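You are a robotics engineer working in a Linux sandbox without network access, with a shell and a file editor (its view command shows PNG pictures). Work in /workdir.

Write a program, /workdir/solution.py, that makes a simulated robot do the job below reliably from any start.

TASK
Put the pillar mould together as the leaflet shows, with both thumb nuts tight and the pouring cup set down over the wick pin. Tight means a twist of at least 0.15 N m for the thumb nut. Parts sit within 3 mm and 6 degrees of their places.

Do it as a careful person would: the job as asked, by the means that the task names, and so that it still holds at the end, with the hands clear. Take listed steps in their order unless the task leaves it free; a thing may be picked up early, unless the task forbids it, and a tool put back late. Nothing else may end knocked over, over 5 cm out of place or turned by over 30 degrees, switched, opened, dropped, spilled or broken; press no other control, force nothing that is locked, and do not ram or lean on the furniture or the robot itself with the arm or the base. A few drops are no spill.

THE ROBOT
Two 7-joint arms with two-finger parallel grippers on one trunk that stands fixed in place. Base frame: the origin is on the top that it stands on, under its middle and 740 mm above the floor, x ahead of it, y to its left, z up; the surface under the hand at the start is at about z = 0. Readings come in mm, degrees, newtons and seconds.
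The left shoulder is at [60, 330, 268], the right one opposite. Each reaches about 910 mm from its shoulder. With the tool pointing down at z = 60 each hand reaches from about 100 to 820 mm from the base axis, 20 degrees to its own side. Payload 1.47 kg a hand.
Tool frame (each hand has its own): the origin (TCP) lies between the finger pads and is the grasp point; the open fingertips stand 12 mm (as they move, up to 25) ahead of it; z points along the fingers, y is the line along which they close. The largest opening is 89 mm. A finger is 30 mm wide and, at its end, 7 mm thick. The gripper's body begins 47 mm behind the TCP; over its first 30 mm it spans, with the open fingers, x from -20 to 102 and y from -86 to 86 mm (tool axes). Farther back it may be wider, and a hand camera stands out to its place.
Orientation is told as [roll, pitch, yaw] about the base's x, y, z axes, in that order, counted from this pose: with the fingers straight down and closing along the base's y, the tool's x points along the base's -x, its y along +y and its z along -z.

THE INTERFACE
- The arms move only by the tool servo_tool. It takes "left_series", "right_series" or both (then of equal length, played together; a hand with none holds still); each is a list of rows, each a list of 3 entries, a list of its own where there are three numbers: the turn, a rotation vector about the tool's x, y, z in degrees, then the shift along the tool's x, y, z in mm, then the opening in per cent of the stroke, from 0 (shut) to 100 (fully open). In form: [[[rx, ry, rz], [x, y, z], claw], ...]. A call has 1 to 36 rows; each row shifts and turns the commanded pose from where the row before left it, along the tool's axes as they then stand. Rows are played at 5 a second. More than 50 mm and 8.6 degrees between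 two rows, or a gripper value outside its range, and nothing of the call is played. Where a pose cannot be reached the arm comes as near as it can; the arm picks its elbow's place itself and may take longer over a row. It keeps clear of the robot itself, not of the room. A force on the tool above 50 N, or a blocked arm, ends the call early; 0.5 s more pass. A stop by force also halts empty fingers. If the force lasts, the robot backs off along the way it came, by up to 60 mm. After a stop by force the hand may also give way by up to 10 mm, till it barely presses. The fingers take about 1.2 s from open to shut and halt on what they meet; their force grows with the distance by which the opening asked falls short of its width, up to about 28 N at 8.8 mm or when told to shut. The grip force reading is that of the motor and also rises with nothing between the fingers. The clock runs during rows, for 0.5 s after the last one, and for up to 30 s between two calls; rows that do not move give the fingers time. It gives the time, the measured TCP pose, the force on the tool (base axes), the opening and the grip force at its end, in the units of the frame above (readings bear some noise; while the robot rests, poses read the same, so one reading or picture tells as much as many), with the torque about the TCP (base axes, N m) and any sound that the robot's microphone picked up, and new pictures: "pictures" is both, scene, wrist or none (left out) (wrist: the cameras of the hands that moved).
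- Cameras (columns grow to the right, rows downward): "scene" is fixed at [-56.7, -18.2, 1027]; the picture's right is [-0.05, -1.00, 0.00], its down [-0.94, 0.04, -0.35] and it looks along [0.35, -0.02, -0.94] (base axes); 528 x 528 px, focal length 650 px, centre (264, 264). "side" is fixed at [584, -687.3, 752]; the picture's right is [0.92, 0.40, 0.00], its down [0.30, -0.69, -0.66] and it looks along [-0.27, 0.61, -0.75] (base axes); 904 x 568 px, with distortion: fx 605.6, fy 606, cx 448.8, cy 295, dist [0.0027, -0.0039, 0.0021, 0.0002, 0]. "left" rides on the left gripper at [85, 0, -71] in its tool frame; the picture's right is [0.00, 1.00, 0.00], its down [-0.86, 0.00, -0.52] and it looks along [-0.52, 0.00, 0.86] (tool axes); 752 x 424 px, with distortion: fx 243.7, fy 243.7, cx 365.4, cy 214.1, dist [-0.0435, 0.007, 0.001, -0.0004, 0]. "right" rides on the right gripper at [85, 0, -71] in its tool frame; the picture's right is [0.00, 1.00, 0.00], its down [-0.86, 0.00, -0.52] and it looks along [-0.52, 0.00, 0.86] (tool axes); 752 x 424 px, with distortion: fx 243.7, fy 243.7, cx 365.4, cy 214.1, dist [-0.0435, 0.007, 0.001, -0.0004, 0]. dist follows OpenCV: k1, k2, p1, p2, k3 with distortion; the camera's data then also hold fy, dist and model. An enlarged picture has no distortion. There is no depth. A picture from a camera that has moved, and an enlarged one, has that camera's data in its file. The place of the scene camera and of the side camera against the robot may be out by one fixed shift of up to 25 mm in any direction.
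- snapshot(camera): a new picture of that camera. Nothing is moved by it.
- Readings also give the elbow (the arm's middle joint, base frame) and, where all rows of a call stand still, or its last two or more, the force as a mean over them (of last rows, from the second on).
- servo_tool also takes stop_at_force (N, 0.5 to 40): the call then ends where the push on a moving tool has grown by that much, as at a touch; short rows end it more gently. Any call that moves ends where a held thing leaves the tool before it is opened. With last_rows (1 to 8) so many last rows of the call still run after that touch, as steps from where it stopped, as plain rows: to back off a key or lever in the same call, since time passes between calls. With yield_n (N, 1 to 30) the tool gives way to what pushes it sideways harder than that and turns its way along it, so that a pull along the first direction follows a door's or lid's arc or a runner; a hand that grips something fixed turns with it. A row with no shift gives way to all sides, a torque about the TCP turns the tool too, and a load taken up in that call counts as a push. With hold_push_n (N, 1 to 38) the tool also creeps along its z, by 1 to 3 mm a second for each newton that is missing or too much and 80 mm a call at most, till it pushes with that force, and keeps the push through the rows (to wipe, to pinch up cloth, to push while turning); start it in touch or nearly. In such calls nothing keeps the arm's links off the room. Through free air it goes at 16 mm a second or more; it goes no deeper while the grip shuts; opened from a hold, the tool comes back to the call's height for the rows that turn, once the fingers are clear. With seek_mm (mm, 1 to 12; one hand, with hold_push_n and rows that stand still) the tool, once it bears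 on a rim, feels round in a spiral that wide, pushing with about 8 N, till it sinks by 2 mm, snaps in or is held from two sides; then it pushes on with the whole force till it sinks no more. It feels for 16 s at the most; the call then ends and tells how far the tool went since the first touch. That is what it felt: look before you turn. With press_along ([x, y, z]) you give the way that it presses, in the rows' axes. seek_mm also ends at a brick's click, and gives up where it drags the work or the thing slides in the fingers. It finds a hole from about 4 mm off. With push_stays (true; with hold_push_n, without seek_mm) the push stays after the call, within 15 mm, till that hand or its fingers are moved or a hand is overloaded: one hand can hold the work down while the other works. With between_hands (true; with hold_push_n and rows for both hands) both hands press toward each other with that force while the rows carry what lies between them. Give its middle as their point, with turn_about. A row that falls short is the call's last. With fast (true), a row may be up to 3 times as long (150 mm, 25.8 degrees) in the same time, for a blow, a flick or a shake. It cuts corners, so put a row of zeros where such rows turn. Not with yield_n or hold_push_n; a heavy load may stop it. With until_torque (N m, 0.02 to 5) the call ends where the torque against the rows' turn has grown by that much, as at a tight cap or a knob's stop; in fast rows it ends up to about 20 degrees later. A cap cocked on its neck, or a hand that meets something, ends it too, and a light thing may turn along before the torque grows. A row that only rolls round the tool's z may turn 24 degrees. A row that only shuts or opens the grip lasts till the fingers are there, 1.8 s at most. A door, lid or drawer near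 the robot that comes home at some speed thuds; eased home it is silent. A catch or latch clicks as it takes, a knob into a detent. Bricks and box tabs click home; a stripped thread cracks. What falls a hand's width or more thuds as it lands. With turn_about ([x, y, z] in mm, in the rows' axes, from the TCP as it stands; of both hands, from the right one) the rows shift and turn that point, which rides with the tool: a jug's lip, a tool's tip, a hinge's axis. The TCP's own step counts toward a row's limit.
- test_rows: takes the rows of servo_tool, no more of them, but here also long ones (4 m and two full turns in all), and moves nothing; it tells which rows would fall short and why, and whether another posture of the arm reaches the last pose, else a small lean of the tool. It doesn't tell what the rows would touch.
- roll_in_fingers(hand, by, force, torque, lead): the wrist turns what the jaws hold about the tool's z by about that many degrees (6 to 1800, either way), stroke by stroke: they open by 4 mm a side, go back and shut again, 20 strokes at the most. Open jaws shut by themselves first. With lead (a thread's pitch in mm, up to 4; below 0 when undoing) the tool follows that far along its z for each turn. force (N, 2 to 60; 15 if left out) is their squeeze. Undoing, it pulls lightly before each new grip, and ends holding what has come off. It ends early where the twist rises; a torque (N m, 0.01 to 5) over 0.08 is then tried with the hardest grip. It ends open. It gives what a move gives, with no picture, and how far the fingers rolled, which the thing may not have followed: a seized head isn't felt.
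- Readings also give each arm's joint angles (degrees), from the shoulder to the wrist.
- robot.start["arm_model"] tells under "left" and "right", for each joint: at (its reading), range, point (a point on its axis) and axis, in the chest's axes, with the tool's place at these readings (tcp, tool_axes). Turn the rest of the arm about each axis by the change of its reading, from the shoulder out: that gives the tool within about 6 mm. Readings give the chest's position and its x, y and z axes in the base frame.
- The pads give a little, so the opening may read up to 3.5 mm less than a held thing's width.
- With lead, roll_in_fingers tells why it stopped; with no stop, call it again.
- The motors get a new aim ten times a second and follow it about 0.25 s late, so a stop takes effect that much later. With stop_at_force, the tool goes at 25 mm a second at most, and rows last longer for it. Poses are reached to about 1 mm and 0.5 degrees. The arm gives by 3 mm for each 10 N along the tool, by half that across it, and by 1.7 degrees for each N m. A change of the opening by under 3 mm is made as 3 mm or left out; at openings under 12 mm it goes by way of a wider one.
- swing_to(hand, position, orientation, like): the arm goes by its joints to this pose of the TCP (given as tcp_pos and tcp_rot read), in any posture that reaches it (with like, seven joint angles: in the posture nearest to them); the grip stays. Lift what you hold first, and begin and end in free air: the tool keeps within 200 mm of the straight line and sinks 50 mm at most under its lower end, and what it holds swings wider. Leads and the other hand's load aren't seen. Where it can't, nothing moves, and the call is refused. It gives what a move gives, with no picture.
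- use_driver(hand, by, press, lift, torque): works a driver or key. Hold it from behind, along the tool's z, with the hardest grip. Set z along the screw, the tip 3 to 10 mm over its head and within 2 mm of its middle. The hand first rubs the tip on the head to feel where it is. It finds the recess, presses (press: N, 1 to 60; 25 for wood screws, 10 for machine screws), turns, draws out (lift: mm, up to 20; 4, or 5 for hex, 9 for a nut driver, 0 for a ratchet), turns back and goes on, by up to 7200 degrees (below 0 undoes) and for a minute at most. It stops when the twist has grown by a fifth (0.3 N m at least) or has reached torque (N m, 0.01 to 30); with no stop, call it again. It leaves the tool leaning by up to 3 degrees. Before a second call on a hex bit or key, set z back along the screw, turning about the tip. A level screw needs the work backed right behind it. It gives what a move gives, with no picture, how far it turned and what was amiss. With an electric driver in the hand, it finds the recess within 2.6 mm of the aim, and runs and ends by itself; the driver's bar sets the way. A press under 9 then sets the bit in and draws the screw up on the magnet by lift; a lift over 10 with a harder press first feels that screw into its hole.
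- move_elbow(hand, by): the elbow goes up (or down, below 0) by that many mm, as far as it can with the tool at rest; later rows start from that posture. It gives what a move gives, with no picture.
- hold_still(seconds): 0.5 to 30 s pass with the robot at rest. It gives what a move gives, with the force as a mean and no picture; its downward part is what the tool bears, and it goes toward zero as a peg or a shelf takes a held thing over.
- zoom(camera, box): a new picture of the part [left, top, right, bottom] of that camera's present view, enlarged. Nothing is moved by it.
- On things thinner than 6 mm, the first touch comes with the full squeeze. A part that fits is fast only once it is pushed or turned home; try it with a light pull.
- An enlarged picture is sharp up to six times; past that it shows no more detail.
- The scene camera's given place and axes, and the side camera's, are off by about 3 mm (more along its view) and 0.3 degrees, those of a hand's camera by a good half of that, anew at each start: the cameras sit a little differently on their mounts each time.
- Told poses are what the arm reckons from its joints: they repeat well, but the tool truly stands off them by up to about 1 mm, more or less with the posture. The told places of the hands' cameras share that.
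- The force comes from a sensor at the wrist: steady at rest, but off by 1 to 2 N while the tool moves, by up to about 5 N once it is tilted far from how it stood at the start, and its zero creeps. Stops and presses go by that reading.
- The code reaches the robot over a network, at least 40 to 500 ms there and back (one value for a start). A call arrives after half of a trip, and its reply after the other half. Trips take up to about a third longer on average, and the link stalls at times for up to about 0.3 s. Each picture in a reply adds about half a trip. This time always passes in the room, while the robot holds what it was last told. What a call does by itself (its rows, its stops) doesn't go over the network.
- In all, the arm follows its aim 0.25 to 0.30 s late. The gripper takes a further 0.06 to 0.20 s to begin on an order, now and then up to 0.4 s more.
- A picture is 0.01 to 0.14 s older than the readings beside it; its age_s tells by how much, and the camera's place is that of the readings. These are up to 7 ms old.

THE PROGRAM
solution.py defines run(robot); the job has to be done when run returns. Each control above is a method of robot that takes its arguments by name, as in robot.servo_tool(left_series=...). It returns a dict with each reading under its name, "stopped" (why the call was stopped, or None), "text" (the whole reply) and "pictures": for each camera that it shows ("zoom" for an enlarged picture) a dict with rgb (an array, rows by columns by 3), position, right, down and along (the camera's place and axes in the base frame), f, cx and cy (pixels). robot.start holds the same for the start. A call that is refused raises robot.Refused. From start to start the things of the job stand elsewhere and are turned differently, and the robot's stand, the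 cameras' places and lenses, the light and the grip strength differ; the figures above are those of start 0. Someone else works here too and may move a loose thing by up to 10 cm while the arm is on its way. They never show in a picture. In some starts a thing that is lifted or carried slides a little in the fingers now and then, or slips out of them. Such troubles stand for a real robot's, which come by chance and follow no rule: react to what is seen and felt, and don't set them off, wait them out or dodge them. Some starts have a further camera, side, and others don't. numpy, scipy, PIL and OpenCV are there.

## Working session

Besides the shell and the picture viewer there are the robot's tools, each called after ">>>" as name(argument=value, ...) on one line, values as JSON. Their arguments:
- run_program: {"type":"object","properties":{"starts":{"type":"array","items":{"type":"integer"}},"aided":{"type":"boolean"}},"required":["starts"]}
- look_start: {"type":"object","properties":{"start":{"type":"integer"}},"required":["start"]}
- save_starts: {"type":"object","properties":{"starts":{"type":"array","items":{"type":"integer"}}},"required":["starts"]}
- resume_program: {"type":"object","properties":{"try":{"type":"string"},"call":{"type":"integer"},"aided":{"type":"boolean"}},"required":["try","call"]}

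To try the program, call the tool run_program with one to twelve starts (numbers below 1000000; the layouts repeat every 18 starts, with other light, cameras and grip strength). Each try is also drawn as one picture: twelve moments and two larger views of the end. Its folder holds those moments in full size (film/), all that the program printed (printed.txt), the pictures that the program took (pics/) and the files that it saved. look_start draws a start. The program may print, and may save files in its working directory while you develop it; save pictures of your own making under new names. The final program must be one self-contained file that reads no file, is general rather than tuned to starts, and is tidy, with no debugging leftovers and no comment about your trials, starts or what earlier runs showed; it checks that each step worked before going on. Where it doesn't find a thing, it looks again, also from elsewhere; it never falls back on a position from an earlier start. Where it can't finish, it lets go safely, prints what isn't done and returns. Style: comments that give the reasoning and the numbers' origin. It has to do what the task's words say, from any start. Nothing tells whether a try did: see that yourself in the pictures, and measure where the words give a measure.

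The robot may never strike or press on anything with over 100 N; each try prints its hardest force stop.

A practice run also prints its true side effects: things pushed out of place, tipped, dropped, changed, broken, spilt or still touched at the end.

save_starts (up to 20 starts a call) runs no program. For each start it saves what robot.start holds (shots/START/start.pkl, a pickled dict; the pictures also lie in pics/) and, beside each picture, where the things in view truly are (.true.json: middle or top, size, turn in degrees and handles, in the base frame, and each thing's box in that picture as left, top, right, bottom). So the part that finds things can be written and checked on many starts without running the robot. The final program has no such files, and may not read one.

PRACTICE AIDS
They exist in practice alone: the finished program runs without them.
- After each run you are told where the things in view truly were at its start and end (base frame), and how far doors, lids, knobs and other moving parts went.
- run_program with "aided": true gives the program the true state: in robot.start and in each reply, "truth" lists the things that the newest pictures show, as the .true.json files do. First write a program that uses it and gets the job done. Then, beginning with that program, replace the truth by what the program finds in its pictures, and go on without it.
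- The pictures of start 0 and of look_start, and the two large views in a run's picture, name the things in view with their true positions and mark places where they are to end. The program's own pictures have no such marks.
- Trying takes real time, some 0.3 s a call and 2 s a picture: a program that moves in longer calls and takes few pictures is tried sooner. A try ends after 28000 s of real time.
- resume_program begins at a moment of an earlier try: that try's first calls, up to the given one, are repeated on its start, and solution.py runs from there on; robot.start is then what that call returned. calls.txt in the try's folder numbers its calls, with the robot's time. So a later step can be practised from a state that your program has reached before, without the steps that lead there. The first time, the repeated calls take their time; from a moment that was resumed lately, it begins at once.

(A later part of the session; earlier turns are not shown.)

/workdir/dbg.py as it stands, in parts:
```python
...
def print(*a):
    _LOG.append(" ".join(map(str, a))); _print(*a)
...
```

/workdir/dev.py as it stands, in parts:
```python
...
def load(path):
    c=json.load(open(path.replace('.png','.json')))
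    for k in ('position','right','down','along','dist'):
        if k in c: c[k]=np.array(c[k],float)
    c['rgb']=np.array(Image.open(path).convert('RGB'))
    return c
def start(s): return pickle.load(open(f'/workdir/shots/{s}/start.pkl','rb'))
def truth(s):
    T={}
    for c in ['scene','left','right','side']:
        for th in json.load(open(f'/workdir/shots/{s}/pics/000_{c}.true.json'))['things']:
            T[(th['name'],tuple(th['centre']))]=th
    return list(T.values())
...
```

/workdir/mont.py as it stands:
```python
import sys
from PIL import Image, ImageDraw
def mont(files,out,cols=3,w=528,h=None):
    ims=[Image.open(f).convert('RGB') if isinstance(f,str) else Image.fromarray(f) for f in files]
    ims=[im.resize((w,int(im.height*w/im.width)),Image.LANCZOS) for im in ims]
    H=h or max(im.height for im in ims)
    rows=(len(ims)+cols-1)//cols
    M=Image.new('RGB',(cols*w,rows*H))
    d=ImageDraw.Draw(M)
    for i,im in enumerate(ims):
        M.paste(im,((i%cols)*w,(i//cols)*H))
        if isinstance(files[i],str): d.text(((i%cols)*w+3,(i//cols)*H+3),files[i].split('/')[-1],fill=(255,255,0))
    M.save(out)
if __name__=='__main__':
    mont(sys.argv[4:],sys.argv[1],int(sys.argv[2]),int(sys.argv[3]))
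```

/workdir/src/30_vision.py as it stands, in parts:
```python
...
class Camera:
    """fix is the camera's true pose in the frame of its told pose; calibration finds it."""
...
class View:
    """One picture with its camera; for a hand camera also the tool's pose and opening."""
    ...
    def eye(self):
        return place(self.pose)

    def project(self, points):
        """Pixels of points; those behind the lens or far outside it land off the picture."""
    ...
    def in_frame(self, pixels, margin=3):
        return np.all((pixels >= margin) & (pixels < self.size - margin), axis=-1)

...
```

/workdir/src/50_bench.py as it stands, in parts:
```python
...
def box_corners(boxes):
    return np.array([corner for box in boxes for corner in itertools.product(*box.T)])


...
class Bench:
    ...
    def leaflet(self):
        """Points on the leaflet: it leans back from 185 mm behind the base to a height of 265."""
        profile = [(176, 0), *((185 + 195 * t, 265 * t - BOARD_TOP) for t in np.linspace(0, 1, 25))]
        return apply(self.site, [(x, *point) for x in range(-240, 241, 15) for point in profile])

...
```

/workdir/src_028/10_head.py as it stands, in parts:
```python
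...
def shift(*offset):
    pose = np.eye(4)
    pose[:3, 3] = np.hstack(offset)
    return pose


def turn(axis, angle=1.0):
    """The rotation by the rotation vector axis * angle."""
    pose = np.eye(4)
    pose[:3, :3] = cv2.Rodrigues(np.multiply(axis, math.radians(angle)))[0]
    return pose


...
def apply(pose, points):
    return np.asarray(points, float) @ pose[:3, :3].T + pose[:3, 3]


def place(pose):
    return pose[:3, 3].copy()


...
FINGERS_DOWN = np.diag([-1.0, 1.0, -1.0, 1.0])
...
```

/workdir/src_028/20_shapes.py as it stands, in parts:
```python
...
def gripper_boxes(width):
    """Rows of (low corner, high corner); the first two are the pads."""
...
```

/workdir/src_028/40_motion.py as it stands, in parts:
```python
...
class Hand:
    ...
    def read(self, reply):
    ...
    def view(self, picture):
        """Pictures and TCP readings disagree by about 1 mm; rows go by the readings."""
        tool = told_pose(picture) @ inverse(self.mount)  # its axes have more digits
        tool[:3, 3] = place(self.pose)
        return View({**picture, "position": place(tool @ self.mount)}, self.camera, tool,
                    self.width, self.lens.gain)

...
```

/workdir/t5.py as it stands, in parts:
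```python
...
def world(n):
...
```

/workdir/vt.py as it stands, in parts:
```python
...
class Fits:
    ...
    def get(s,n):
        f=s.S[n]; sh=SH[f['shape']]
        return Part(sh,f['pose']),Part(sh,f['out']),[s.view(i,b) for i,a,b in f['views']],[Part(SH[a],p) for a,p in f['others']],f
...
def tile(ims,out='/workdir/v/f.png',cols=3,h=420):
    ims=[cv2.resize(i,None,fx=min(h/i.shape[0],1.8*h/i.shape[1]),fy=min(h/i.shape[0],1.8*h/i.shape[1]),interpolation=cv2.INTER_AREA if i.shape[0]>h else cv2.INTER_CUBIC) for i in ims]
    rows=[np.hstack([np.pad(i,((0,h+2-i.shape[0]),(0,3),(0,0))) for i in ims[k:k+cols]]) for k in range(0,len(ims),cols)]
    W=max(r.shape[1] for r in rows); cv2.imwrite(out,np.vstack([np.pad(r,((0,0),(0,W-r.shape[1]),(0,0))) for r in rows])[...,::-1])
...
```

>>> run_program(starts=[31,32,33,35], aided=true)

```text
start 31: the program ran to its end; ended at 1205 s after 674 calls; force stops 0; side effects: none; picture: runs/029_start31/film.png
truly, at the start (base frame, mm): wick pin middle [413.0, 30.0, 75.0], turned -90.0 degrees; mould half middle [250.0, 44.0, 49.0], turned -134.0 degrees; mould half middle [261.0, -30.0, 49.0], turned 138.0 degrees; clamp collar middle [298.0, -340.0, 21.0], turned -90.0 degrees; top plate middle [403.0, -340.0, 21.0], turned -90.0 degrees; pouring cup middle [356.0, 197.0, 25.0], turned -131.0 degrees; thumb nut middle [514.0, -170.0, 16.0], turned -23.0 degrees; thumb nut middle [531.0, -376.0, 16.0], turned 132.0 degrees; pillar mould leaflet middle [640.0, -120.0, 133.0], turned -90.0 degrees; mould base middle [363.0, -120.0, 70.0], turned -90.0 degrees; grey work board middle [373.0, -120.0, 17.0], turned -90.0 degrees
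truly, at the end (base frame, mm): wick pin middle [363.0, -120.0, 75.0], turned -90.0 degrees; mould half middle [374.0, -120.0, 67.0], turned -90.0 degrees; mould half middle [352.0, -120.0, 67.0], turned 90.0 degrees; clamp collar middle [363.0, -120.0, 71.0], turned -90.0 degrees; top plate middle [363.0, -121.0, 111.0], turned -90.0 degrees; pouring cup middle [363.0, -120.0, 124.0], turned 0.0 degrees; thumb nut middle [363.0, -64.0, 122.0], turned -158.0 degrees; thumb nut middle [363.0, -176.0, 122.0], turned 84.0 degrees
DROP clamp collar at [346. -84. 204.]
Setback while trying to fit the clamp collar: the clamp collar is not on its seat.
DROP top plate at [ 376. -106.  204.]
Setback while trying to fit the top plate: the top plate is not on its seat.
Setback while trying to fit the second thumb nut: the fingers touched something beside the thumb nut.
DROP pouring cup at [ 362. -137.  218.]
Setback while trying to fit the pouring cup: the pouring cup is not on its seat.
Setback while trying to fit the pouring cup: the pouring cup is not where it was.
The mould is put together, both nuts are tight and the cup is on.
cpu 61 pictures 180 calls 674

start 32: the program ran to its end; ended at 2502 s after 1243 calls; force stops 0; side effects: none; picture: runs/029_start32/film.png
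truly, at the start (base frame, mm): wick pin middle [363.0, 230.0, 75.0], turned -90.0 degrees; mould half middle [185.0, 273.0, 49.0], turned -46.0 degrees; mould half middle [167.0, 145.0, 49.0], turned -90.0 degrees; clamp collar middle [248.0, -140.0, 21.0], turned -90.0 degrees; top plate middle [353.0, -140.0, 21.0], turned -90.0 degrees; pouring cup middle [374.0, 393.0, 25.0], turned -141.0 degrees; thumb nut middle [412.0, 14.0, 16.0], turned -101.0 degrees; thumb nut middle [434.0, -247.0, 16.0], turned -142.0 degrees; mould base middle [313.0, 80.0, 70.0], turned -90.0 degrees; grey work board middle [323.0, 80.0, 17.0], turned -90.0 degrees; pillar mould leaflet middle [595.0, 104.0, 133.0], turned -89.0 degrees
truly, at the end (base frame, mm): wick pin middle [312.0, 81.0, 75.0], turned -88.0 degrees; mould half middle [324.0, 79.0, 67.0], turned -90.0 degrees; mould half middle [301.0, 79.0, 67.0], turned 90.0 degrees; clamp collar middle [313.0, 79.0, 71.0], turned -90.0 degrees; top plate middle [313.0, 79.0, 111.0], turned 90.0 degrees; pouring cup middle [-82.0, -2.0, 16.0], turned -65.0 degrees; thumb nut middle [313.0, 136.0, 122.0], turned -126.0 degrees; thumb nut middle [313.0, 24.0, 122.0], turned -130.0 degrees
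DROP clamp collar at [269. -90. 204.]
Setback while trying to fit the clamp collar: the clamp collar has slipped out of the fingers.
DROP top plate at [ 352. -133.  205.]
Setback while trying to fit the top plate: the top plate has slipped out of the fingers.
Setback while trying to fit the pouring cup: the pouring cup is not where it was.
DROP pouring cup at [293.  99. 219.]
Setback while trying to fit the pouring cup: the pouring cup is not on its seat.
Setback while trying to fit the pouring cup: the pouring cup is not to be found.
Setback while trying to fit the pouring cup: the pouring cup is not to be found.
Giving up: the pouring cup is not to be found. Not done: fit the pouring cup, check the wick pin.
cpu 163 pictures 272 calls 1116

start 33: the program ran to its end; ended at 1496 s after 774 calls; force stops 0; side effects: none; picture: runs/029_start33/film.png
truly, at the start (base frame, mm): wick pin middle [363.0, 230.0, 75.0], turned -90.0 degrees; mould half middle [182.0, -72.0, 49.0], turned -128.0 degrees; mould half middle [149.0, 13.0, 17.0], turned -15.0 degrees; clamp collar middle [248.0, -140.0, 21.0], turned -90.0 degrees; top plate middle [353.0, -140.0, 21.0], turned -90.0 degrees; pouring cup middle [425.0, 397.0, 25.0], turned 158.0 degrees; thumb nut middle [436.0, -7.0, 16.0], turned 72.0 degrees; thumb nut middle [467.0, -246.0, 16.0], turned -60.0 degrees; pillar mould leaflet middle [590.0, 80.0, 133.0], turned -90.0 degrees; mould base middle [313.0, 80.0, 70.0], turned -90.0 degrees; grey work board middle [323.0, 80.0, 17.0], turned -90.0 degrees
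truly, at the end (base frame, mm): wick pin middle [313.0, 80.0, 75.0], turned -91.0 degrees; mould half middle [324.0, 80.0, 67.0], turned -90.0 degrees; mould half middle [301.0, 80.0, 67.0], turned 90.0 degrees; clamp collar middle [313.0, 80.0, 71.0], turned -90.0 degrees; top plate middle [313.0, 80.0, 111.0], turned -90.0 degrees; pouring cup middle [313.0, 80.0, 124.0], turned 86.0 degrees; thumb nut middle [313.0, 24.0, 122.0], turned -48.0 degrees; thumb nut middle [313.0, 136.0, 122.0], turned -38.0 degrees
Setback while trying to fit the second mould half: something is in the way above the mould half.
Setback while trying to fit the second mould half: the fingers touched something beside the mould half.
Setback while trying to fit the second mould half: the right arm finds no way to a pose.
DROP clamp collar at [308.  54. 204.]
Setback while trying to fit the clamp collar: the clamp collar is not on its seat.
DROP top plate at [ 346. -100.  204.]
Setback while trying to fit the top plate: the top plate has slipped out of the fingers.
DROP pouring cup at [409. 351. 219.]
Setback while trying to fit the pouring cup: the pouring cup has slipped out of the fingers.
The mould is put together, both nuts are tight and the cup is on.
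cpu 80 pictures 220 calls 771

start 35: the program ran to its end; ended at 1256 s after 640 calls; force stops 0; side effects: none; picture: runs/029_start35/film.png
truly, at the start (base frame, mm): wick pin middle [363.0, 80.0, 75.0], turned -90.0 degrees; mould half middle [266.0, 268.0, 49.0], turned 75.0 degrees; mould half middle [172.0, -18.0, 49.0], turned 160.0 degrees; clamp collar middle [248.0, -290.0, 21.0], turned -90.0 degrees; top plate middle [353.0, -290.0, 21.0], turned -90.0 degrees; pouring cup middle [274.0, 169.0, 25.0], turned 178.0 degrees; thumb nut middle [435.0, -76.0, 16.0], turned 118.0 degrees; thumb nut middle [357.0, -392.0, 16.0], turned -23.0 degrees; mould base middle [313.0, -70.0, 70.0], turned -90.0 degrees; pillar mould leaflet middle [594.0, -70.0, 133.0], turned -89.0 degrees; grey work board middle [323.0, -70.0, 17.0], turned -90.0 degrees
truly, at the end (base frame, mm): wick pin middle [313.0, -70.0, 75.0], turned -133.0 degrees; mould half middle [302.0, -70.0, 67.0], turned 90.0 degrees; mould half middle [324.0, -70.0, 67.0], turned -90.0 degrees; clamp collar middle [313.0, -70.0, 71.0], turned -90.0 degrees; top plate middle [313.0, -70.0, 111.0], turned -90.0 degrees; pouring cup middle [314.0, -69.0, 124.0], turned 136.0 degrees; thumb nut middle [313.0, -126.0, 122.0], turned 126.0 degrees; thumb nut middle [313.0, -14.0, 122.0], turned 19.0 degrees
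Setback while trying to fit the second mould half: the left arm has no posture for a pose.
Setback while trying to fit the second mould half: the left arm has no posture for a pose.
DROP clamp collar at [324. -27. 204.]
Setback while trying to fit the clamp collar: the clamp collar is not on its seat.
Setback while trying to fit the top plate: the top plate is not on its seat.
DROP pouring cup at [290.  73. 219.]
Setback while trying to fit the pouring cup: the pouring cup has slipped out of the fingers.
The mould is put together, both nuts are tight and the cup is on.
cpu 61 pictures 175 calls 640
```

```bash
cd /workdir && ./L 29_33 . 165 | grep -B14 -A1 "in the way above" | cut -c1-165; echo ...;  ./L 29_33 . 165 | grep -B10 -A8 "touched something" | cut -c1-165; echo; ./L 29_33 "REFUSED|STAG|test_rows" 260 | grep -v "every row is in reach"
```

```text
#134 t203 set_opening<pick R (152.0,32.8,29.1) (11.7,-0.2,-105.3) F(-0.2,0.2,1.0) Tz0.0 w51.7
#135 t205 feel<pick R (152.0,32.1,58.8) (11.6,-0.1,-105.3) F(0.0,0.2,-0.7) Tz-0.01 w51.7 stop=15
#136 t206 move<rise R (151.6,32.5,198.4) (11.6,-0.1,-105.3) F(-0.2,0.0,-0.4) Tz0.0 w51.7
#138 test_rows every row is in reach
#139 t219 feel<set_down R (414.2,-85.0,33.0) (-0.1,0.0,-0.1) F(-0.7,-0.4,0.9) Tz-0.01 w51.7 stop=3 TOUCH
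#140 t220 set_opening<release R (414.2,-85.0,32.9) (-0.1,0.0,-0.1) F(-0.1,0.2,0.2) Tz0.0 w65.5
#141 t222 feel<release R (413.9,-84.9,62.5) (0.0,0.0,-0.1) F(0.0,0.2,-0.2) Tz-0.01 w65.5 stop=8
#142 t224 move<rise R (414.0,-85.7,192.0) (0.0,0.0,-0.1) F(-0.2,0.4,0.1) Tz0.0 w65.5
   STAGING mould half (433.47,-84.92,20.00) yaw 90.00 tilt 90.00 -> right w50 c3.6 mould half (433.47,-84.92,49.00) yaw 0.00 tilt 0.00 cpu 1
#143 t226 move<swing_over R (434.3,-85.5,194.8) (-0.1,0.1,-0.1) F(-0.1,0.1,0.1) Tz0.0 w65.5
   fit38 review<confirm mould half (433.78,-85.27,20.36) yaw 89.98 tilt 89.93 share 1.00 moved (0.3,-0.4,0.4) (-0.0,-0.1,-0.0)
#147 test_rows every row is in reach
#148 t231 set_opening<pick R (467.9,-84.9,196.3) (-0.2,30.0,-0.1) F(0.1,0.3,-0.3) Tz0.02 w59.6
#149 t237 feel<pick R (477.4,-84.8,84.6) (-0.1,29.8,0.0) F(-0.1,0.5,-0.2) Tz0.03 w59.6 stop=4 TOUCH
Setback while trying to fit the second mould half: something is in the way above the mould half.
#150 t238 move<rise R (477.2,-85.8,196.8) (-0.1,29.8,0.0) F(0.1,0.4,-0.2) Tz0.02 w59.6
...
   fit52 sight_base<inspect mould base (312.92,79.90,69.50) yaw -89.86 tilt 0.00 share 0.91 moved (0.2,0.6,0.0) (-0.0,-0.0,-0.0)
   fit53 inspect<recover mould half (324.11,79.42,67.07) yaw -89.70 tilt 0.19 share 0.99 moved (-0.1,-0.5,0.1) (-0.2,0.0,0.2)
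   STAGING mould half (433.80,-85.64,20.63) yaw 90.00 tilt 90.13 -> left w50 c2.6 mould half (412.74,305.05,49.00) yaw -45.00 tilt 0.00 cpu 1
   fit55 review<confirm mould half (433.55,-85.36,20.91) yaw 90.05 tilt 89.92 share 1.00 moved (-0.3,0.3,0.3) (0.0,-0.1,0.1)
#179 test_rows every row is in reach
#180 t275 set_opening<pick L (465.2,-85.2,196.4) (0.2,30.0,0.1) F(0.4,0.4,-0.2) Tz0.02 w60.1
#181 t281 feel<pick L (474.2,-85.8,73.1) (0.3,29.7,0.1) F(-0.5,0.5,1.0) Tz0.03 w60.1 stop=4
   fit56 review<confirm mould half (433.68,-85.29,20.64) yaw 90.07 tilt 89.78 share 1.00 moved (0.1,0.1,-0.3) (0.0,-0.2,0.0)
#184 t283 move<pick L (474.3,-85.6,72.9) (0.3,29.8,0.1) F(-0.4,0.1,0.9) Tz-0.01 w60.1
#185 t285 feel<pick L (475.0,-85.6,60.9) (0.3,29.4,0.2) F(0.2,0.5,-0.1) Tz0.01 w60.1 stop=4 TOUCH
Setback while trying to fit the second mould half: the fingers touched something beside the mould half.
#186 t287 move<rise L (475.4,-84.6,196.8) (0.1,29.8,0.2) F(0.5,0.7,0.0) Tz0.04 w60.1
#188 t292 set_opening<look_out L (399.8,220.2,329.8) (-0.2,-0.1,180.0) F(0.0,0.1,-0.2) Tz-0.02 w88.8
   fit57 find_base<recover mould base (312.63,79.22,69.52) yaw -89.90 tilt 0.16 share 0.91 moved (-0.3,-0.7,0.0) (-0.2,-0.0,-0.0)
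   fit58 review<recognise clamp collar (248.09,-140.96,21.59) yaw 90.09 tilt 0.31 share 0.98 moved (-0.1,-0.2,0.1) (-0.1,0.3,-0.0)
   NOTED recognise<survey clamp collar (248.09,-140.96,21.59) yaw 90.09 tilt 0.31 truth [([248.0, -140.0, 21.0], -90.0, 0)]
   fit59 review<recognise pouring cup (424.51,396.56,25.20) yaw -0.01 tilt 0.19 share 0.98 moved (-0.0,-0.1,0.1) (-0.2,0.0,-0.0)
   NOTED recognise<survey pouring cup (424.51,396.56,25.20) yaw -0.01 tilt 0.19 truth [([425.0, 397.0, 25.0], 158.0, 0)]
   fit60 review<recognise thumb nut (435.98,-8.90,18.07) yaw -0.00 tilt 0.04 share 0.85 moved (-0.0,-0.5,0.5) (-0.0,0.0,-0.0)

   STAGING mould half (148.89,12.38,16.31) yaw -15.22 tilt 89.78 -> right w56 c1.3 mould half (433.47,-84.92,20.00) yaw 90.00 tilt 90.00 cpu 1
   STAGING mould half (433.47,-84.92,20.00) yaw 90.00 tilt 90.00 -> right w50 c3.6 mould half (433.47,-84.92,49.00) yaw 0.00 tilt 0.00 cpu 1
   STAGING mould half (433.80,-85.64,20.63) yaw 90.00 tilt 90.13 -> left w50 c2.6 mould half (412.74,305.05,49.00) yaw -45.00 tilt 0.00 cpu 1
   STAGING mould half (433.77,-85.85,20.80) yaw 90.00 tilt 90.11 -> right w50 c1.0 mould half (433.47,-84.92,20.00) yaw -90.00 tilt 90.00 cpu 1
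   STAGING mould half (433.47,-84.92,20.00) yaw -90.00 tilt 90.00 -> right w56 c4.3 mould half (433.47,-84.92,49.00) yaw 0.00 tilt 0.00 cpu 1
   STAGING mould half (433.64,-87.33,20.87) yaw -89.96 tilt 89.96 -> right w50 c2.6 mould half (433.47,-84.92,49.00) yaw 180.00 tilt 0.00 cpu 1
   STAGING thumb nut (467.10,-246.36,23.38) yaw -0.14 tilt 174.41 -> right w25.4 c3.0 thumb nut (413.36,-24.95,21.35) yaw 176.02 tilt 90.00 cpu 2
```

```bash
cd /workdir && ./L 29_35 . 165 | grep -B14 -A1 "top plate is not on" | cut -c1-165; echo ...; grep -B5 -A3 "no posture" runs/029_start35/log.txt | cut -c1-170
```

```text
   fit109 review<confirm top plate (353.09,-289.61,20.58) yaw 90.14 tilt 0.99 share 0.81 moved (-0.4,0.0,-0.9) (-0.4,0.9,0.2)
#325 t497 move<pick R (353.2,-289.4,62.2) (0.1,0.0,-90.0) F(-0.4,-0.6,-0.1) Tz0.01 w56.2
#326 t498 feel<pick R (353.4,-289.6,61.3) (0.1,0.0,-90.0) F(-0.2,-0.6,-0.2) Tz0.01 w56.2 stop=4
#327 t499 feel<pick R (353.3,-289.6,40.7) (0.0,0.0,-90.0) F(-0.5,-0.8,-0.3) Tz0.01 w56.2 stop=4
#328 t501 set_opening<pick R (353.4,-289.6,40.8) (0.0,0.0,-90.0) F(-0.6,-0.7,0.0) Tz0.01 w46.0
#329 t503 feel<pick R (352.9,-289.7,70.9) (0.0,0.0,-90.0) F(0.1,-0.9,-1.2) Tz0.01 w46.0 stop=15
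#330 t505 move<rise R (352.4,-289.5,192.4) (0.0,0.0,-90.0) F(-0.2,-0.7,-0.9) Tz0.01 w46.0
#332 test_rows every row is in reach
#333 t508 move<fit_part R (313.1,-70.2,204.0) (22.0,4.0,-88.8) F(-0.3,-0.6,-0.2) Tz0.04 w30.0 STOP  the held thing left the tool; the commanded pose is now the
#334 t510 set_opening<read R (313.2,-70.2,204.0) (22.0,4.0,-88.8) F(-0.3,-0.6,-0.5) Tz0.04 w56.6
   fit110 sight_base<inspect mould base (313.03,-69.86,69.50) yaw -90.05 tilt 0.01 share 0.96 moved (-0.2,-0.3,-0.0) (0.0,-0.0,0.0)
   fit111 inspect<fit_part top plate (312.61,-70.30,113.20) yaw 90.69 tilt 1.43 share 0.39 moved (-0.4,-0.4,2.2) (1.3,-0.5,0.7)
   fit112 inspect<fit_part top plate (312.76,-69.01,113.16) yaw 89.77 tilt 1.52 share 0.40 moved (-0.3,0.9,2.2) (-1.0,-1.1,-0.2)
   fit113 inspect<fit_part top plate (313.81,-68.98,107.35) yaw 87.06 tilt 15.22 share 0.41 moved (0.8,0.9,-3.6) (-7.6,-13.2,-2.0)
Setback while trying to fit the top plate: the top plate is not on its seat.
#344 t526 set_opening<look_out R (400.0,-219.7,330.2) (-0.2,0.1,-179.9) F(-0.4,-0.5,-0.1) Tz0.01 w88.9
...
#121 t178 move<rise L (329.5,-69.7,192.4) (-0.1,0.2,179.6) F(0.3,-0.4,-0.9) Tz0.0 w60.1
   fit32 sight_base<inspect mould base (313.34,-69.55,69.49) yaw -90.07 tilt 0.03 share 0.97 moved (-0.0,0.1,0.0) (0.0,-0.0,0.0)
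   fit33 inspect<fit_part mould half (324.25,-68.99,67.18) yaw -90.38 tilt 0.12 share 0.99 moved (-0.3,0.6,0.2) (0.1,0.1,-0.3)
#125 t184 swing<swing_along L (266.1,268.4,194.6) (-0.1,-0.1,100.0) F(0.3,-0.5,-0.3) Tz0.01 w60.1 q[17, -55, 0, 164, 0, 71, -63]
   fit34 review<confirm mould half (265.90,267.93,49.27) yaw 75.25 tilt 0.08 share 0.99 moved (-0.5,-0.8,-0.3) (0.1,0.0,0.1)
Setback while trying to fit the second mould half: the left arm has no posture for a pose.
#128 t190 swing<swing_along L (266.2,267.7,194.6) (-0.1,0.0,-80.1) F(0.0,-0.4,-0.9) Tz0.0 w60.1 q[17, -55, 0, 164, 0, 71, 116]
   fit35 review<confirm mould half (266.00,268.52,49.39) yaw 75.21 tilt 0.01 share 1.00 moved (0.1,0.6,0.1) (0.0,-0.0,-0.0)
Setback while trying to fit the second mould half: the left arm has no posture for a pose.
   STAGING mould half (266.00,268.52,49.39) yaw 75.21 tilt 0.01 -> right w50 c0.0 mould half (212.99,65.11,49.00) yaw 90.00 tilt 0.00 cpu 1
#131 t196 swing<swing_along L (440.0,399.9,400.2) (0.1,0.0,-179.7) F(0.2,-0.3,-0.6) Tz0.0 w60.1 q[-10, -16, -1, 105, 0, 91, -10]
#132 t200 swing<swing_along R (267.0,268.8,194.7) (-0.2,-0.1,-80.0) F(-0.2,-0.2,-0.2) Tz0.01 w88.9 q[69, 34, 2, 74, -1, 71, -28]
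```

```bash
cd /workdir && grep -nE "^ *(149|150|185|186)\b" runs/029_start33/calls.txt | cut -c1-300; sed -n 1,3p runs/029_start33/calls.txt | cut -c1-200; ls runs/029_start33/film; grep -E "^#(146|147|178) " runs/029_start33/log.txt | cut -c1-200;  ./L 29_33 . 165 | grep -B7 -A3 "finds no way" | cut -c1-165; ./L 29_33 "thumb nut" 150 | grep -E "tilt 1[0-9][0-9]" | head -3; python3 - <<'E'
from mont import mont
import glob
f=sorted(glob.glob('runs/029_start33/film/*'))
mont(f[2:5],'v/f.png',3,520)
E
```

```text
149:149 236.6 s servo_tool
150:150 238.2 s servo_tool
185:185 285.1 s servo_tool
186:186 286.8 s servo_tool
1 4.1 s swing_to
2 8.2 s swing_to
3 9.2 s swing_to
00_0s.png
01_50s.png
02_85s.png
03_140s.png
04_219s.png
05_306s.png
06_486s.png
07_635s.png
08_782s.png
09_1006s.png
10_1230s.png
11_1496s.png
#146 t229 swing<swing_along R (467.7,-84.8,196.0) (-0.2,30.1,0.0) F(0.0,0.1,-0.5) Tz-0.01 w65.5 q[25, 25, 0, 88, 12, 94, -157]
#147 test_rows every row is in reach
#178 t273 swing<swing_along L (465.2,-85.3,196.8) (-0.3,29.7,-0.2) F(0.4,0.4,-0.3) Tz0.02 w88.8 q[36, 47, 3, 54, 16, 102, -141]
   fit75 review<confirm mould half (433.64,-84.88,20.37) yaw -90.06 tilt 90.13 share 0.99 moved (0.1,-0.2,-0.4) (-0.3,-0.1,0.0)
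#240 t375 move<pick R (424.0,-85.1,71.3) (0.2,45.2,-179.9) F(-0.4,0.5,0.8) Tz-0.04 w66.4
#241 t377 feel<pick R (424.3,-85.4,49.7) (0.2,45.2,-179.9) F(-0.4,0.1,0.4) Tz0.0 w66.4 stop=4
#242 t379 feel<pick R (438.6,-85.9,35.9) (0.2,45.2,-179.9) F(-0.4,0.4,0.7) Tz-0.03 w66.4 stop=4
#243 t381 set_opening<pick R (438.1,-85.1,36.5) (0.2,45.1,-179.9) F(-0.5,0.5,1.6) Tz-0.01 w51.7
#244 t383 feel<pick R (438.3,-85.4,65.8) (0.2,45.1,-179.9) F(-0.3,0.5,-0.2) Tz-0.05 w51.7 stop=15
#245 t384 move<rise R (437.7,-85.7,195.1) (0.2,45.1,-179.9) F(-0.3,0.5,-0.1) Tz-0.04 w51.7
Setback while trying to fit the second mould half: the right arm finds no way to a pose.
#246 t387 move<swing_over R (438.9,-85.3,195.7) (0.2,45.1,-179.9) F(-0.5,0.4,-0.1) Tz-0.03 w51.7
#247 test_rows every row is in reach
#248 t395 feel<set_down R (438.5,-86.7,36.2) (0.2,45.2,-179.9) F(-0.7,0.4,1.1) Tz-0.03 w51.7 stop=3 TOUCH
   fit9 by_colour [ 467.13 -246.27] thumb nut (467.22,-245.99,25.19) yaw -0.02 tilt 176.84 score 0.74
   NOTED glimpse<find_coloured thumb nut (467.22,-245.99,25.19) yaw -0.02 tilt 176.84 truth [([436.0, -7.0, 16.0], 72.0, 0), ([467.0, -246.0, 16.0], -
   fit11 by_colour [423.24 403.32] thumb nut (407.50,404.10,23.37) yaw 112.48 tilt 132.54 score 0.59
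```

View /workdir/v/f.png

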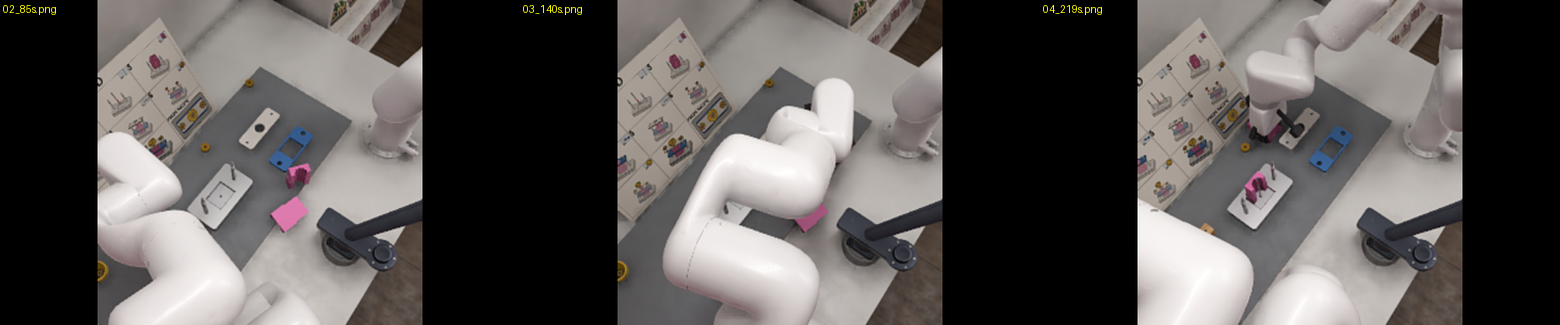

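```bash
cd /workdir && cat xp2.py | head -30; python3 -c "
import json,glob
for f in sorted(glob.glob('shots/1[45]/pics/*scene.true.json')+glob.glob('shots/[0-9]/pics/*scene.true.json')):
    T=json.load(open(f)); T=T if isinstance(T,list) else list(T.values())[0]
    L=[t for t in T if 'leaflet' in t['name']]; B=[t for t in T if t['name']=='mould base']
    print(f[:9],[{k:v for k,v in t.items() if k not in('name','box')} for t in L],[t['centre'] for t in B])
" | cut -c1-250
cat > solution.py <<'E'
import numpy as np, cv2
def run(robot):
    def save(n,r,k): cv2.imwrite(n+'.png',r['pictures'][k]['rgb'][...,::-1]); import pickle; pickle.dump(r['pictures'][k],open(n+'.pkl','wb'))
    r=robot.servo_tool(right_series=[[[0,0,0],[-2.5,0,4.33],67]]*6,stop_at_force=4); print(r['text'][:900])
    r=robot.swing_to(hand='left',position=[500,200,230],orientation=[-60,0,0]); print(r['left_tcp_pos'],r['left_tcp_rot'],r['stopped'])
    save('own_left',robot.snapshot(camera='left'),'left')
    try: save('own_side',robot.snapshot(camera='side'),'side')
    except Exception as e: print(e)
E
```

```text
def run(robot):
    robot.start["pictures"] = {n: robot.snapshot(camera=n)["pictures"][n] for n in ("left", "right")}
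    rig = Rig(robot); h = rig.hands[0]
    np.set_printoptions(precision=0, suppress=True, linewidth=200)
    h.claw = 0
    S, P = h.joints.copy(), h.pose.copy()
    def sw(q, tag, T=None):
        q = np.array(q, float); T = h.arm.forward(q)[0] if T is None else T; q0 = h.joints.copy()
        ok = h.swing(T, q)
        if tag != "back" or not ok: print(tag, "ok" if ok else "REF", q, "got" if ok else "", h.joints if ok else "", place(T))
        return ok
    M = np.array((25,-18,-1,139,41,29,-21.))
    for f in (1, 0.8, 0.6, 0.45, 0.3):
        if sw(S + f * (M - S), f"f{f}"):
            if not sw(S, "back", P): break
    for d in [(0,0,0,0,0,40,0), (0,-6,0,-15,0,0,0), (0,0,0,0,-40,0,40), (0,-6,0,-15,0,50,0), (0,-6,0,-15,-40,0,38)]:
        if sw(S + d, f"{d}"):
            if not sw(S, "back", P): breakTraceback (most recent call last):
  File "<string>", line 5, in <module>
    L=[t for t in T if 'leaflet' in t['name']]; B=[t for t in T if t['name']=='mould base']
                  ^
TypeError: 'float' object is not iterable
```

>>> resume_program(try="029_start33", call=149)

```text
start 33: the program ran to its end; ended at 243 s after 4 calls; force stops 0; side effects: none; picture: runs/030_start33/film.png
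truly, at the start (base frame, mm): wick pin middle [363.0, 230.0, 75.0], turned -90.0 degrees; mould half middle [182.0, -72.0, 49.0], turned -128.0 degrees; mould half middle [149.0, 13.0, 17.0], turned -15.0 degrees; clamp collar middle [248.0, -140.0, 21.0], turned -90.0 degrees; top plate middle [353.0, -140.0, 21.0], turned -90.0 degrees; pouring cup middle [425.0, 397.0, 25.0], turned 158.0 degrees; thumb nut middle [436.0, -7.0, 16.0], turned 72.0 degrees; thumb nut middle [467.0, -246.0, 16.0], turned -60.0 degrees; pillar mould leaflet middle [590.0, 80.0, 133.0], turned -90.0 degrees; mould base middle [313.0, 80.0, 70.0], turned -90.0 degrees; grey work board middle [323.0, 80.0, 17.0], turned -90.0 degrees
truly, at the end (base frame, mm): wick pin middle [315.0, 79.0, 75.0], turned -91.0 degrees; mould half middle [324.0, 79.0, 67.0], turned -90.0 degrees; mould half middle [434.0, -85.0, 20.0], turned 90.0 degrees; clamp collar middle [248.0, -140.0, 21.0], turned -90.0 degrees; top plate middle [353.0, -140.0, 21.0], turned -90.0 degrees; pouring cup middle [425.0, 397.0, 25.0], turned 158.0 degrees; thumb nut middle [436.0, -7.0, 16.0], turned 72.0 degrees; thumb nut middle [467.0, -246.0, 16.0], turned -60.0 degrees; pillar mould leaflet middle [595.0, 80.0, 133.0], turned -89.0 degrees; grey work board middle [323.0, 80.0, 17.0], turned -90.0 degrees; mould base middle [313.0, 80.0, 70.0], turned -90.0 degrees
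t: 238.1
left_tcp_pos: [440.3, 400.2, 399.7]
left_tcp_rot: [0.0, 0.2, 179.9]
left_ft_force: [0.0, 0.0, -0.3]
left_torque: [0.0, 0.0, -0.01]
left_width: 60.5
left_gripper_force: 0.2
left_joint angles: [-9.5, -16.2, -0.7, 105.4, -0.2, 90.7, -10.4]
left_elbow: [28.9, 325.0, 564.0]
right_tcp_pos: [477.6, -85.1, 77.0]
right_tcp_rot: [-0.1, 29.8, 0.0]
right_ft_force: [-0.1, 0.4, -0.1]
right_torque: [-0.07, -0.01, 0.02]
right_width: 59.6
right_gripper_force: 0.1
right_joint angles: [23.6, 34.6, 1.3, 93.9, 11.5, 79.1, -160.1]
right_elbow: [252.1, -244.9, 479.2]
right joints allow a turn about the tool's z of: [360.0, -20.0]
chest position: [-0.0, -0.1, 267.9]
chest axes: [[1.0, 0.0, 0.0], [0.0, 1.0, 0.0], [0.0, 0.0, 1.0]]
stopped in row 4 (right hand): the force on the tool changed by as much as was asked; the commanded pose now lies on the row's line, as far along as the tool got
[499.8, 200.3, 229.4] [-59.9, 0.1, 0.2] None
```

```bash
cd /workdir && ls runs/030_start33; python3 - <<'E'
exec(open('/workdir/t5.py').read().split("if __name__")[0])
job=world(15); b=job.bench; print(place(b.base.pose))
ims=[]
tool=shift(477.6,-85.1,77)@turn(Y,29.8)@FINGERS_DOWN
for n in ('left','side'):
    try: p=pickle.load(open(f'runs/030_start33/own_{n}.pkl','rb'))
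    except Exception as e: continue
    v=View(p,Camera(n)); im=cv2.resize(p['rgb'],None,fx=2,fy=2,interpolation=cv2.INTER_CUBIC)
    L=b.leaflet().reshape(33,-1,3)
    for pts,c in ((np.vstack([L[0],L[-1],L[:,0],L[:,-1]]),(255,0,0)),(apply(tool,box_corners(gripper_boxes(59.6)[10:])),(0,255,0))):
        for q in v.project(pts): cv2.circle(im,tuple((2*q+.5).astype(int).tolist()),2,c,-1)
    c=(2*v.project(np.array([520,-85,160.]))).astype(int); ims.append(im[max(0,c[1]-300):c[1]+300,max(0,c[0]-380):c[0]+380])
tile(ims,cols=2,h=560)
E
```

```text
calls.txt
film
film.png
own_left.pkl
own_left.png
own_side.pkl
own_side.png
pics
printed.txt
solution.py
[313.  80.   9.]
```

View /workdir/v/f.png

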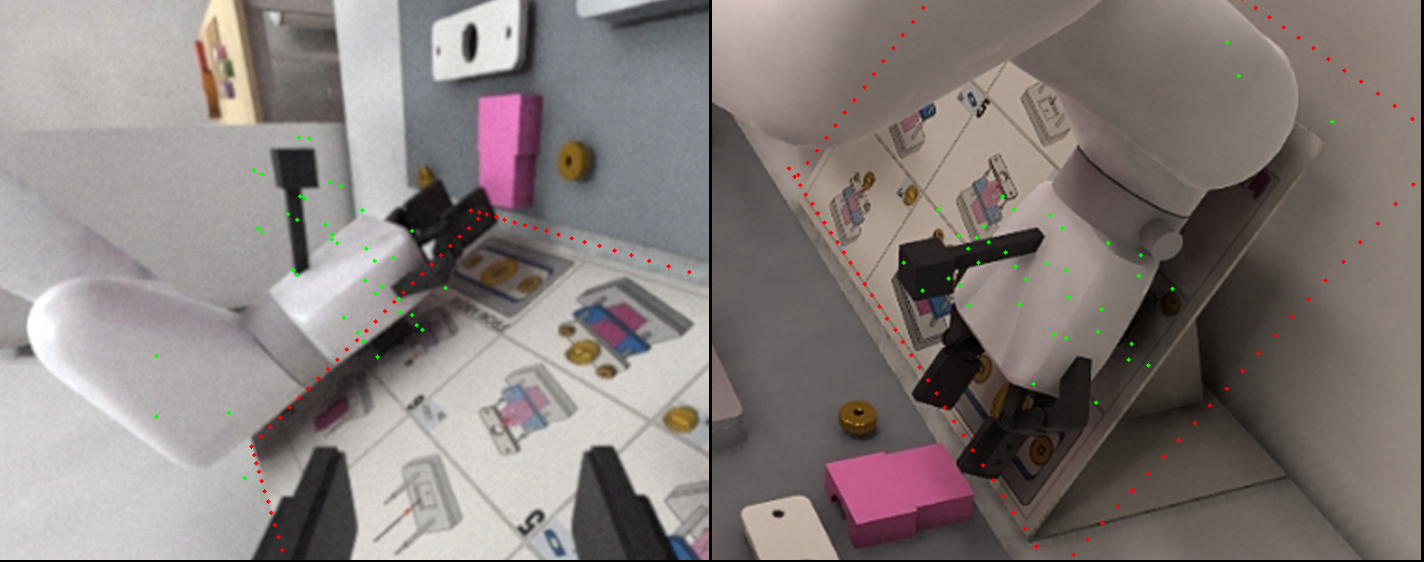

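```bash
cd /workdir && python3 - <<'E'
exec(open('/workdir/t5.py').read().split("if __name__")[0])
for n in range(18):
    T=dev.truth(n); L=[t for t in T if 'leaflet' in t['name']]; B=[t for t in T if t['name']=='mould base'][0]
    for t in L[:1]: print(n,np.array(t['centre'])-[*B['centre'][:2],0],{k:v for k,v in t.items() if k in('size','yaw','tilt','foot_top_z')})
E
ls shots/15/pics | head -12
```

```text
0 [283.  13. 133.] {'size': [420.0, 193.0, 265.0], 'yaw': -90.0, 'tilt': 0, 'foot_top_z': [0.0, 265.0]}
1 [286.   4. 133.] {'size': [420.0, 193.0, 265.0], 'yaw': -90.0, 'tilt': 0, 'foot_top_z': [0.0, 265.0]}
2 [277.   0. 133.] {'size': [420.0, 193.0, 265.0], 'yaw': -90.0, 'tilt': 0, 'foot_top_z': [0.0, 265.0]}
3 [281.  22. 133.] {'size': [420.0, 193.0, 265.0], 'yaw': -91.0, 'tilt': 0, 'foot_top_z': [0.0, 265.0]}
4 [283.   3. 133.] {'size': [420.0, 193.0, 265.0], 'yaw': -92.0, 'tilt': 0, 'foot_top_z': [0.0, 265.0]}
5 [287.  -3. 133.] {'size': [420.0, 193.0, 265.0], 'yaw': -90.0, 'tilt': 0, 'foot_top_z': [0.0, 265.0]}
6 [287.   8. 133.] {'size': [420.0, 193.0, 265.0], 'yaw': -91.0, 'tilt': 0, 'foot_top_z': [0.0, 265.0]}
7 [277.   0. 133.] {'size': [420.0, 193.0, 265.0], 'yaw': -90.0, 'tilt': 0, 'foot_top_z': [0.0, 265.0]}
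8 [277.   0. 133.] {'size': [420.0, 193.0, 265.0], 'yaw': -90.0, 'tilt': 0, 'foot_top_z': [0.0, 265.0]}
9 [283.  10. 133.] {'size': [420.0, 193.0, 265.0], 'yaw': -90.0, 'tilt': 0, 'foot_top_z': [0.0, 265.0]}
10 [287.  21. 133.] {'size': [420.0, 193.0, 265.0], 'yaw': -90.0, 'tilt': 0, 'foot_top_z': [0.0, 265.0]}
11 [283. -24. 133.] {'size': [420.0, 193.0, 265.0], 'yaw': -89.0, 'tilt': 0, 'foot_top_z': [0.0, 265.0]}
12 [277.   0. 133.] {'size': [420.0, 193.0, 265.0], 'yaw': -90.0, 'tilt': 0, 'foot_top_z': [0.0, 265.0]}
13 [277.   0. 133.] {'size': [420.0, 193.0, 265.0], 'yaw': -90.0, 'tilt': 0, 'foot_top_z': [0.0, 265.0]}
14 [282.  23. 133.] {'size': [420.0, 193.0, 265.0], 'yaw': -89.0, 'tilt': 0, 'foot_top_z': [0.0, 265.0]}
15 [277.   0. 133.] {'size': [420.0, 193.0, 265.0], 'yaw': -90.0, 'tilt': 0, 'foot_top_z': [0.0, 265.0]}
16 [288. -39. 133.] {'size': [420.0, 193.0, 265.0], 'yaw': -90.0, 'tilt': 0, 'foot_top_z': [0.0, 265.0]}
17 [281.   0. 133.] {'size': [420.0, 193.0, 265.0], 'yaw': -89.0, 'tilt': 0, 'foot_top_z': [0.0, 265.0]}
000_left.json
000_left.png
000_left.true.json
000_right.json
000_right.png
000_right.true.json
000_scene.json
000_scene.png
000_scene.true.json
000_side.json
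000_side.png
000_side.true.json
```

```bash
cd /workdir && python3 - <<'E'
exec(open('/workdir/t5.py').read().split("if __name__")[0])
ims=[]
S=dev.start(15)
for n in ('scene','side'):
    p=S['pictures'][n]; v=View(p,Camera(n)); im=cv2.resize(p['rgb'],None,fx=2,fy=2,interpolation=cv2.INTER_CUBIC)
    for top,c in ((110,(255,0,0)),(135,(0,255,0))):
        P=np.array([(313+183+top*t,80+y,265*t) for y in (-210,210) for t in np.linspace(0,1,8)]+[(313+183+top,80+y,265) for y in range(-210,211,30)])
        for q in v.project(P): cv2.circle(im,tuple((2*q+.5).astype(int).tolist()),2,c,-1)
    q=2*v.project(P); lo=np.clip(q.min(0)-50,0,None).astype(int); hi=(q.max(0)+50).astype(int); ims.append(im[lo[1]:hi[1],lo[0]:hi[0]])
tile(ims,cols=2,h=440)
E
```

```text
(no output)
```

View /workdir/v/f.png

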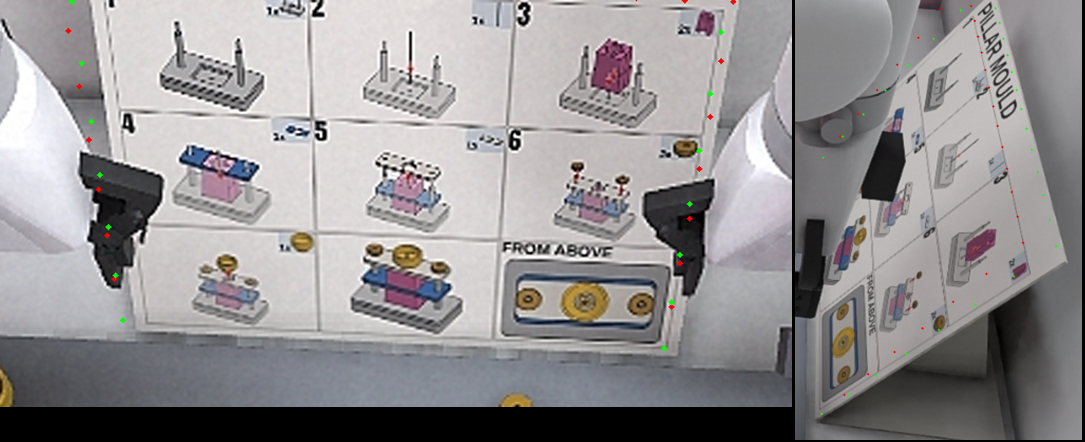

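```bash
cd /workdir && python3 - <<'E'
exec(open('/workdir/t5.py').read().split("if __name__")[0])
ims=[]
for s,n in ((15,'right'),(2,'left')):
    S=dev.start(s); B=[t for t in dev.truth(s) if t['name']=='mould base'][0]['centre']
    p=S['pictures'][n]; v=View(p,Camera(n)); im=cv2.resize(p['rgb'],None,fx=2,fy=2,interpolation=cv2.INTER_CUBIC)
    for top,c in ((125,(255,0,0)),(150,(0,255,0)),(175,(0,0,255))):
        P=np.array([(B[0]+183+top*t,B[1]+y,265*t) for y in (-210,210) for t in np.linspace(0,1,14)]+[(B[0]+183+top,B[1]+y,265) for y in range(-210,211,30)])
        for q in v.project(P): cv2.circle(im,tuple((2*q+.5).astype(int).tolist()),2,c,-1)
    ims.append(im[:480,0:760] if n=='right' else im[:480,740:])
tile(ims,cols=2,h=440)
E
```

```text
(no output)
```

View /workdir/v/f.png

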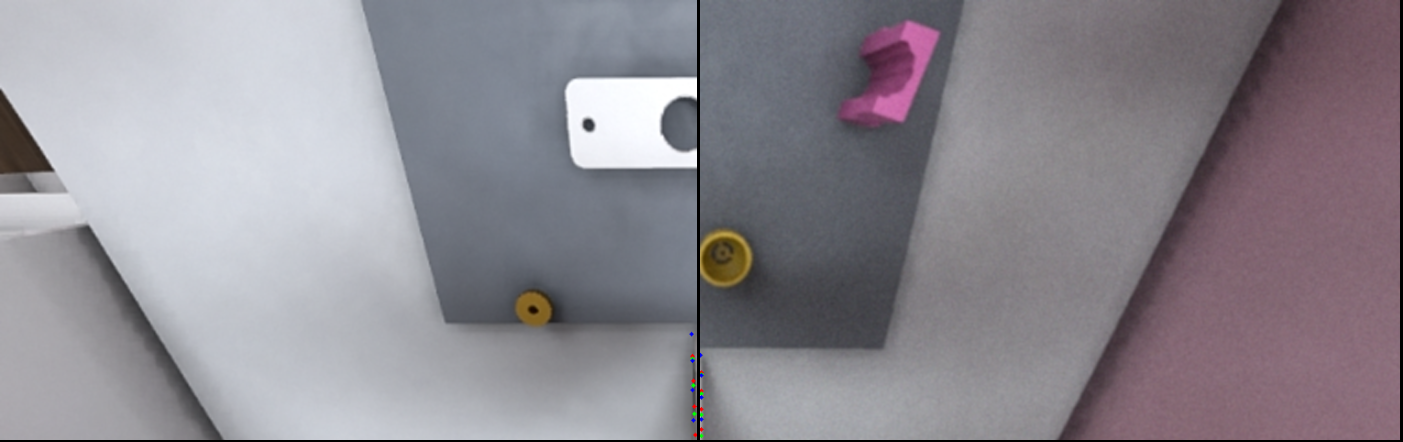

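```bash
cd /workdir && python3 - <<'E'
exec(open('/workdir/t5.py').read().split("if __name__")[0])
F=Fits('29_33'); ims=[]; B=(313,80); seen=[]
for i,V in enumerate(F.V):
    if V[2] is None or not np.any(V[0].get('dist',0)) or V[5]>140: continue
    v=F.view(i)
    for y in (-210,210):
        c=v.project(np.array([B[0]+333,B[1]+y,265.]))
        if v.in_frame(c,15) and not any(math.dist(v.eye,e)<30 for e in seen):
            seen.append(v.eye); im=cv2.resize(np.clip(v.rgb,0,255).astype(np.uint8),None,fx=2,fy=2,interpolation=cv2.INTER_CUBIC)
            for top,col in ((125,(255,0,0)),(150,(0,255,0)),(175,(0,0,255))):
                P=np.array([(B[0]+183+top*t,B[1]+y,265*t) for y in (-210,210) for t in np.linspace(0,1,14)]+[(B[0]+183+top,B[1]+y,265) for y in range(-210,211,30)])
                for q in v.project(P): cv2.circle(im,tuple((2*q+.5).astype(int).tolist()),3,col,-1)
            c=(2*c).astype(int); ims.append(np.pad(im,((250,250),(350,350),(0,0)))[c[1]:c[1]+500,c[0]:c[0]+700]); print(i,v.eye.round(),y)
tile(ims[:3],cols=3,h=340)
E
```

```text
Traceback (most recent call last):
  File "<stdin>", line 14, in <module>
  File "/workdir/vt.py", line 41, in tile
    W=max(r.shape[1] for r in rows); cv2.imwrite(out,np.vstack([np.pad(r,((0,0),(0,W-r.shape[1]),(0,0))) for r in rows])[...,::-1])
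ValueError: max() iterable argument is empty
```

View /workdir/v/f.png

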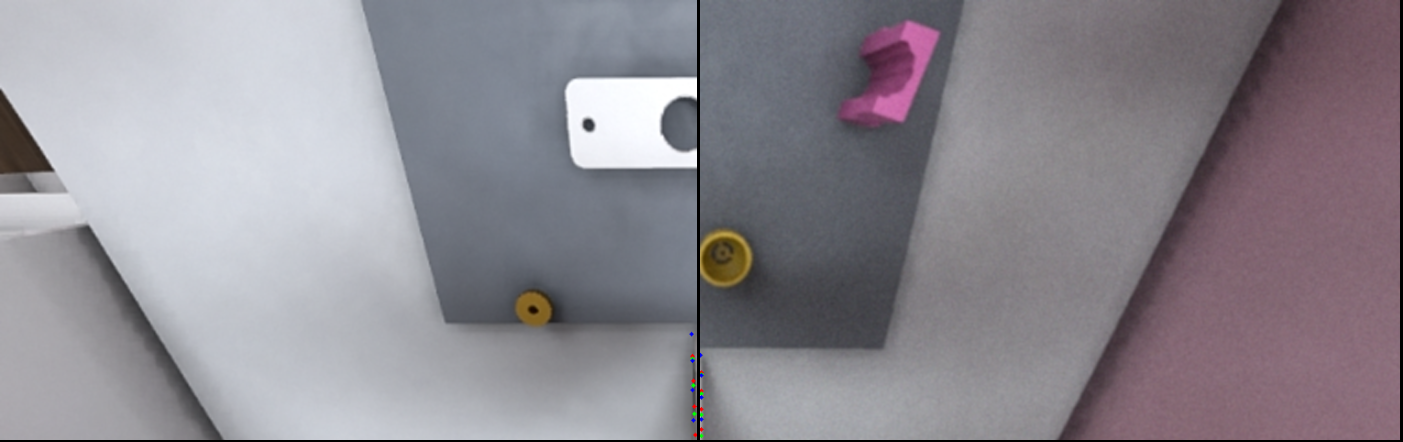

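```bash
cd /workdir && cat > solution.py <<'E'
import numpy as np, cv2, pickle
def run(robot):
    for i,(p,o) in enumerate([([520,-300,230],[50,-20,0]),([480,-200,330],[35,-20,0])]):
        robot.swing_to(hand='right',position=p,orientation=o); robot.hold_still(seconds=0.5)
        pickle.dump(robot.snapshot(camera='right')['pictures']['right'],open(f'own_{i}.pkl','wb'))
E
```

```text
(no output)
```

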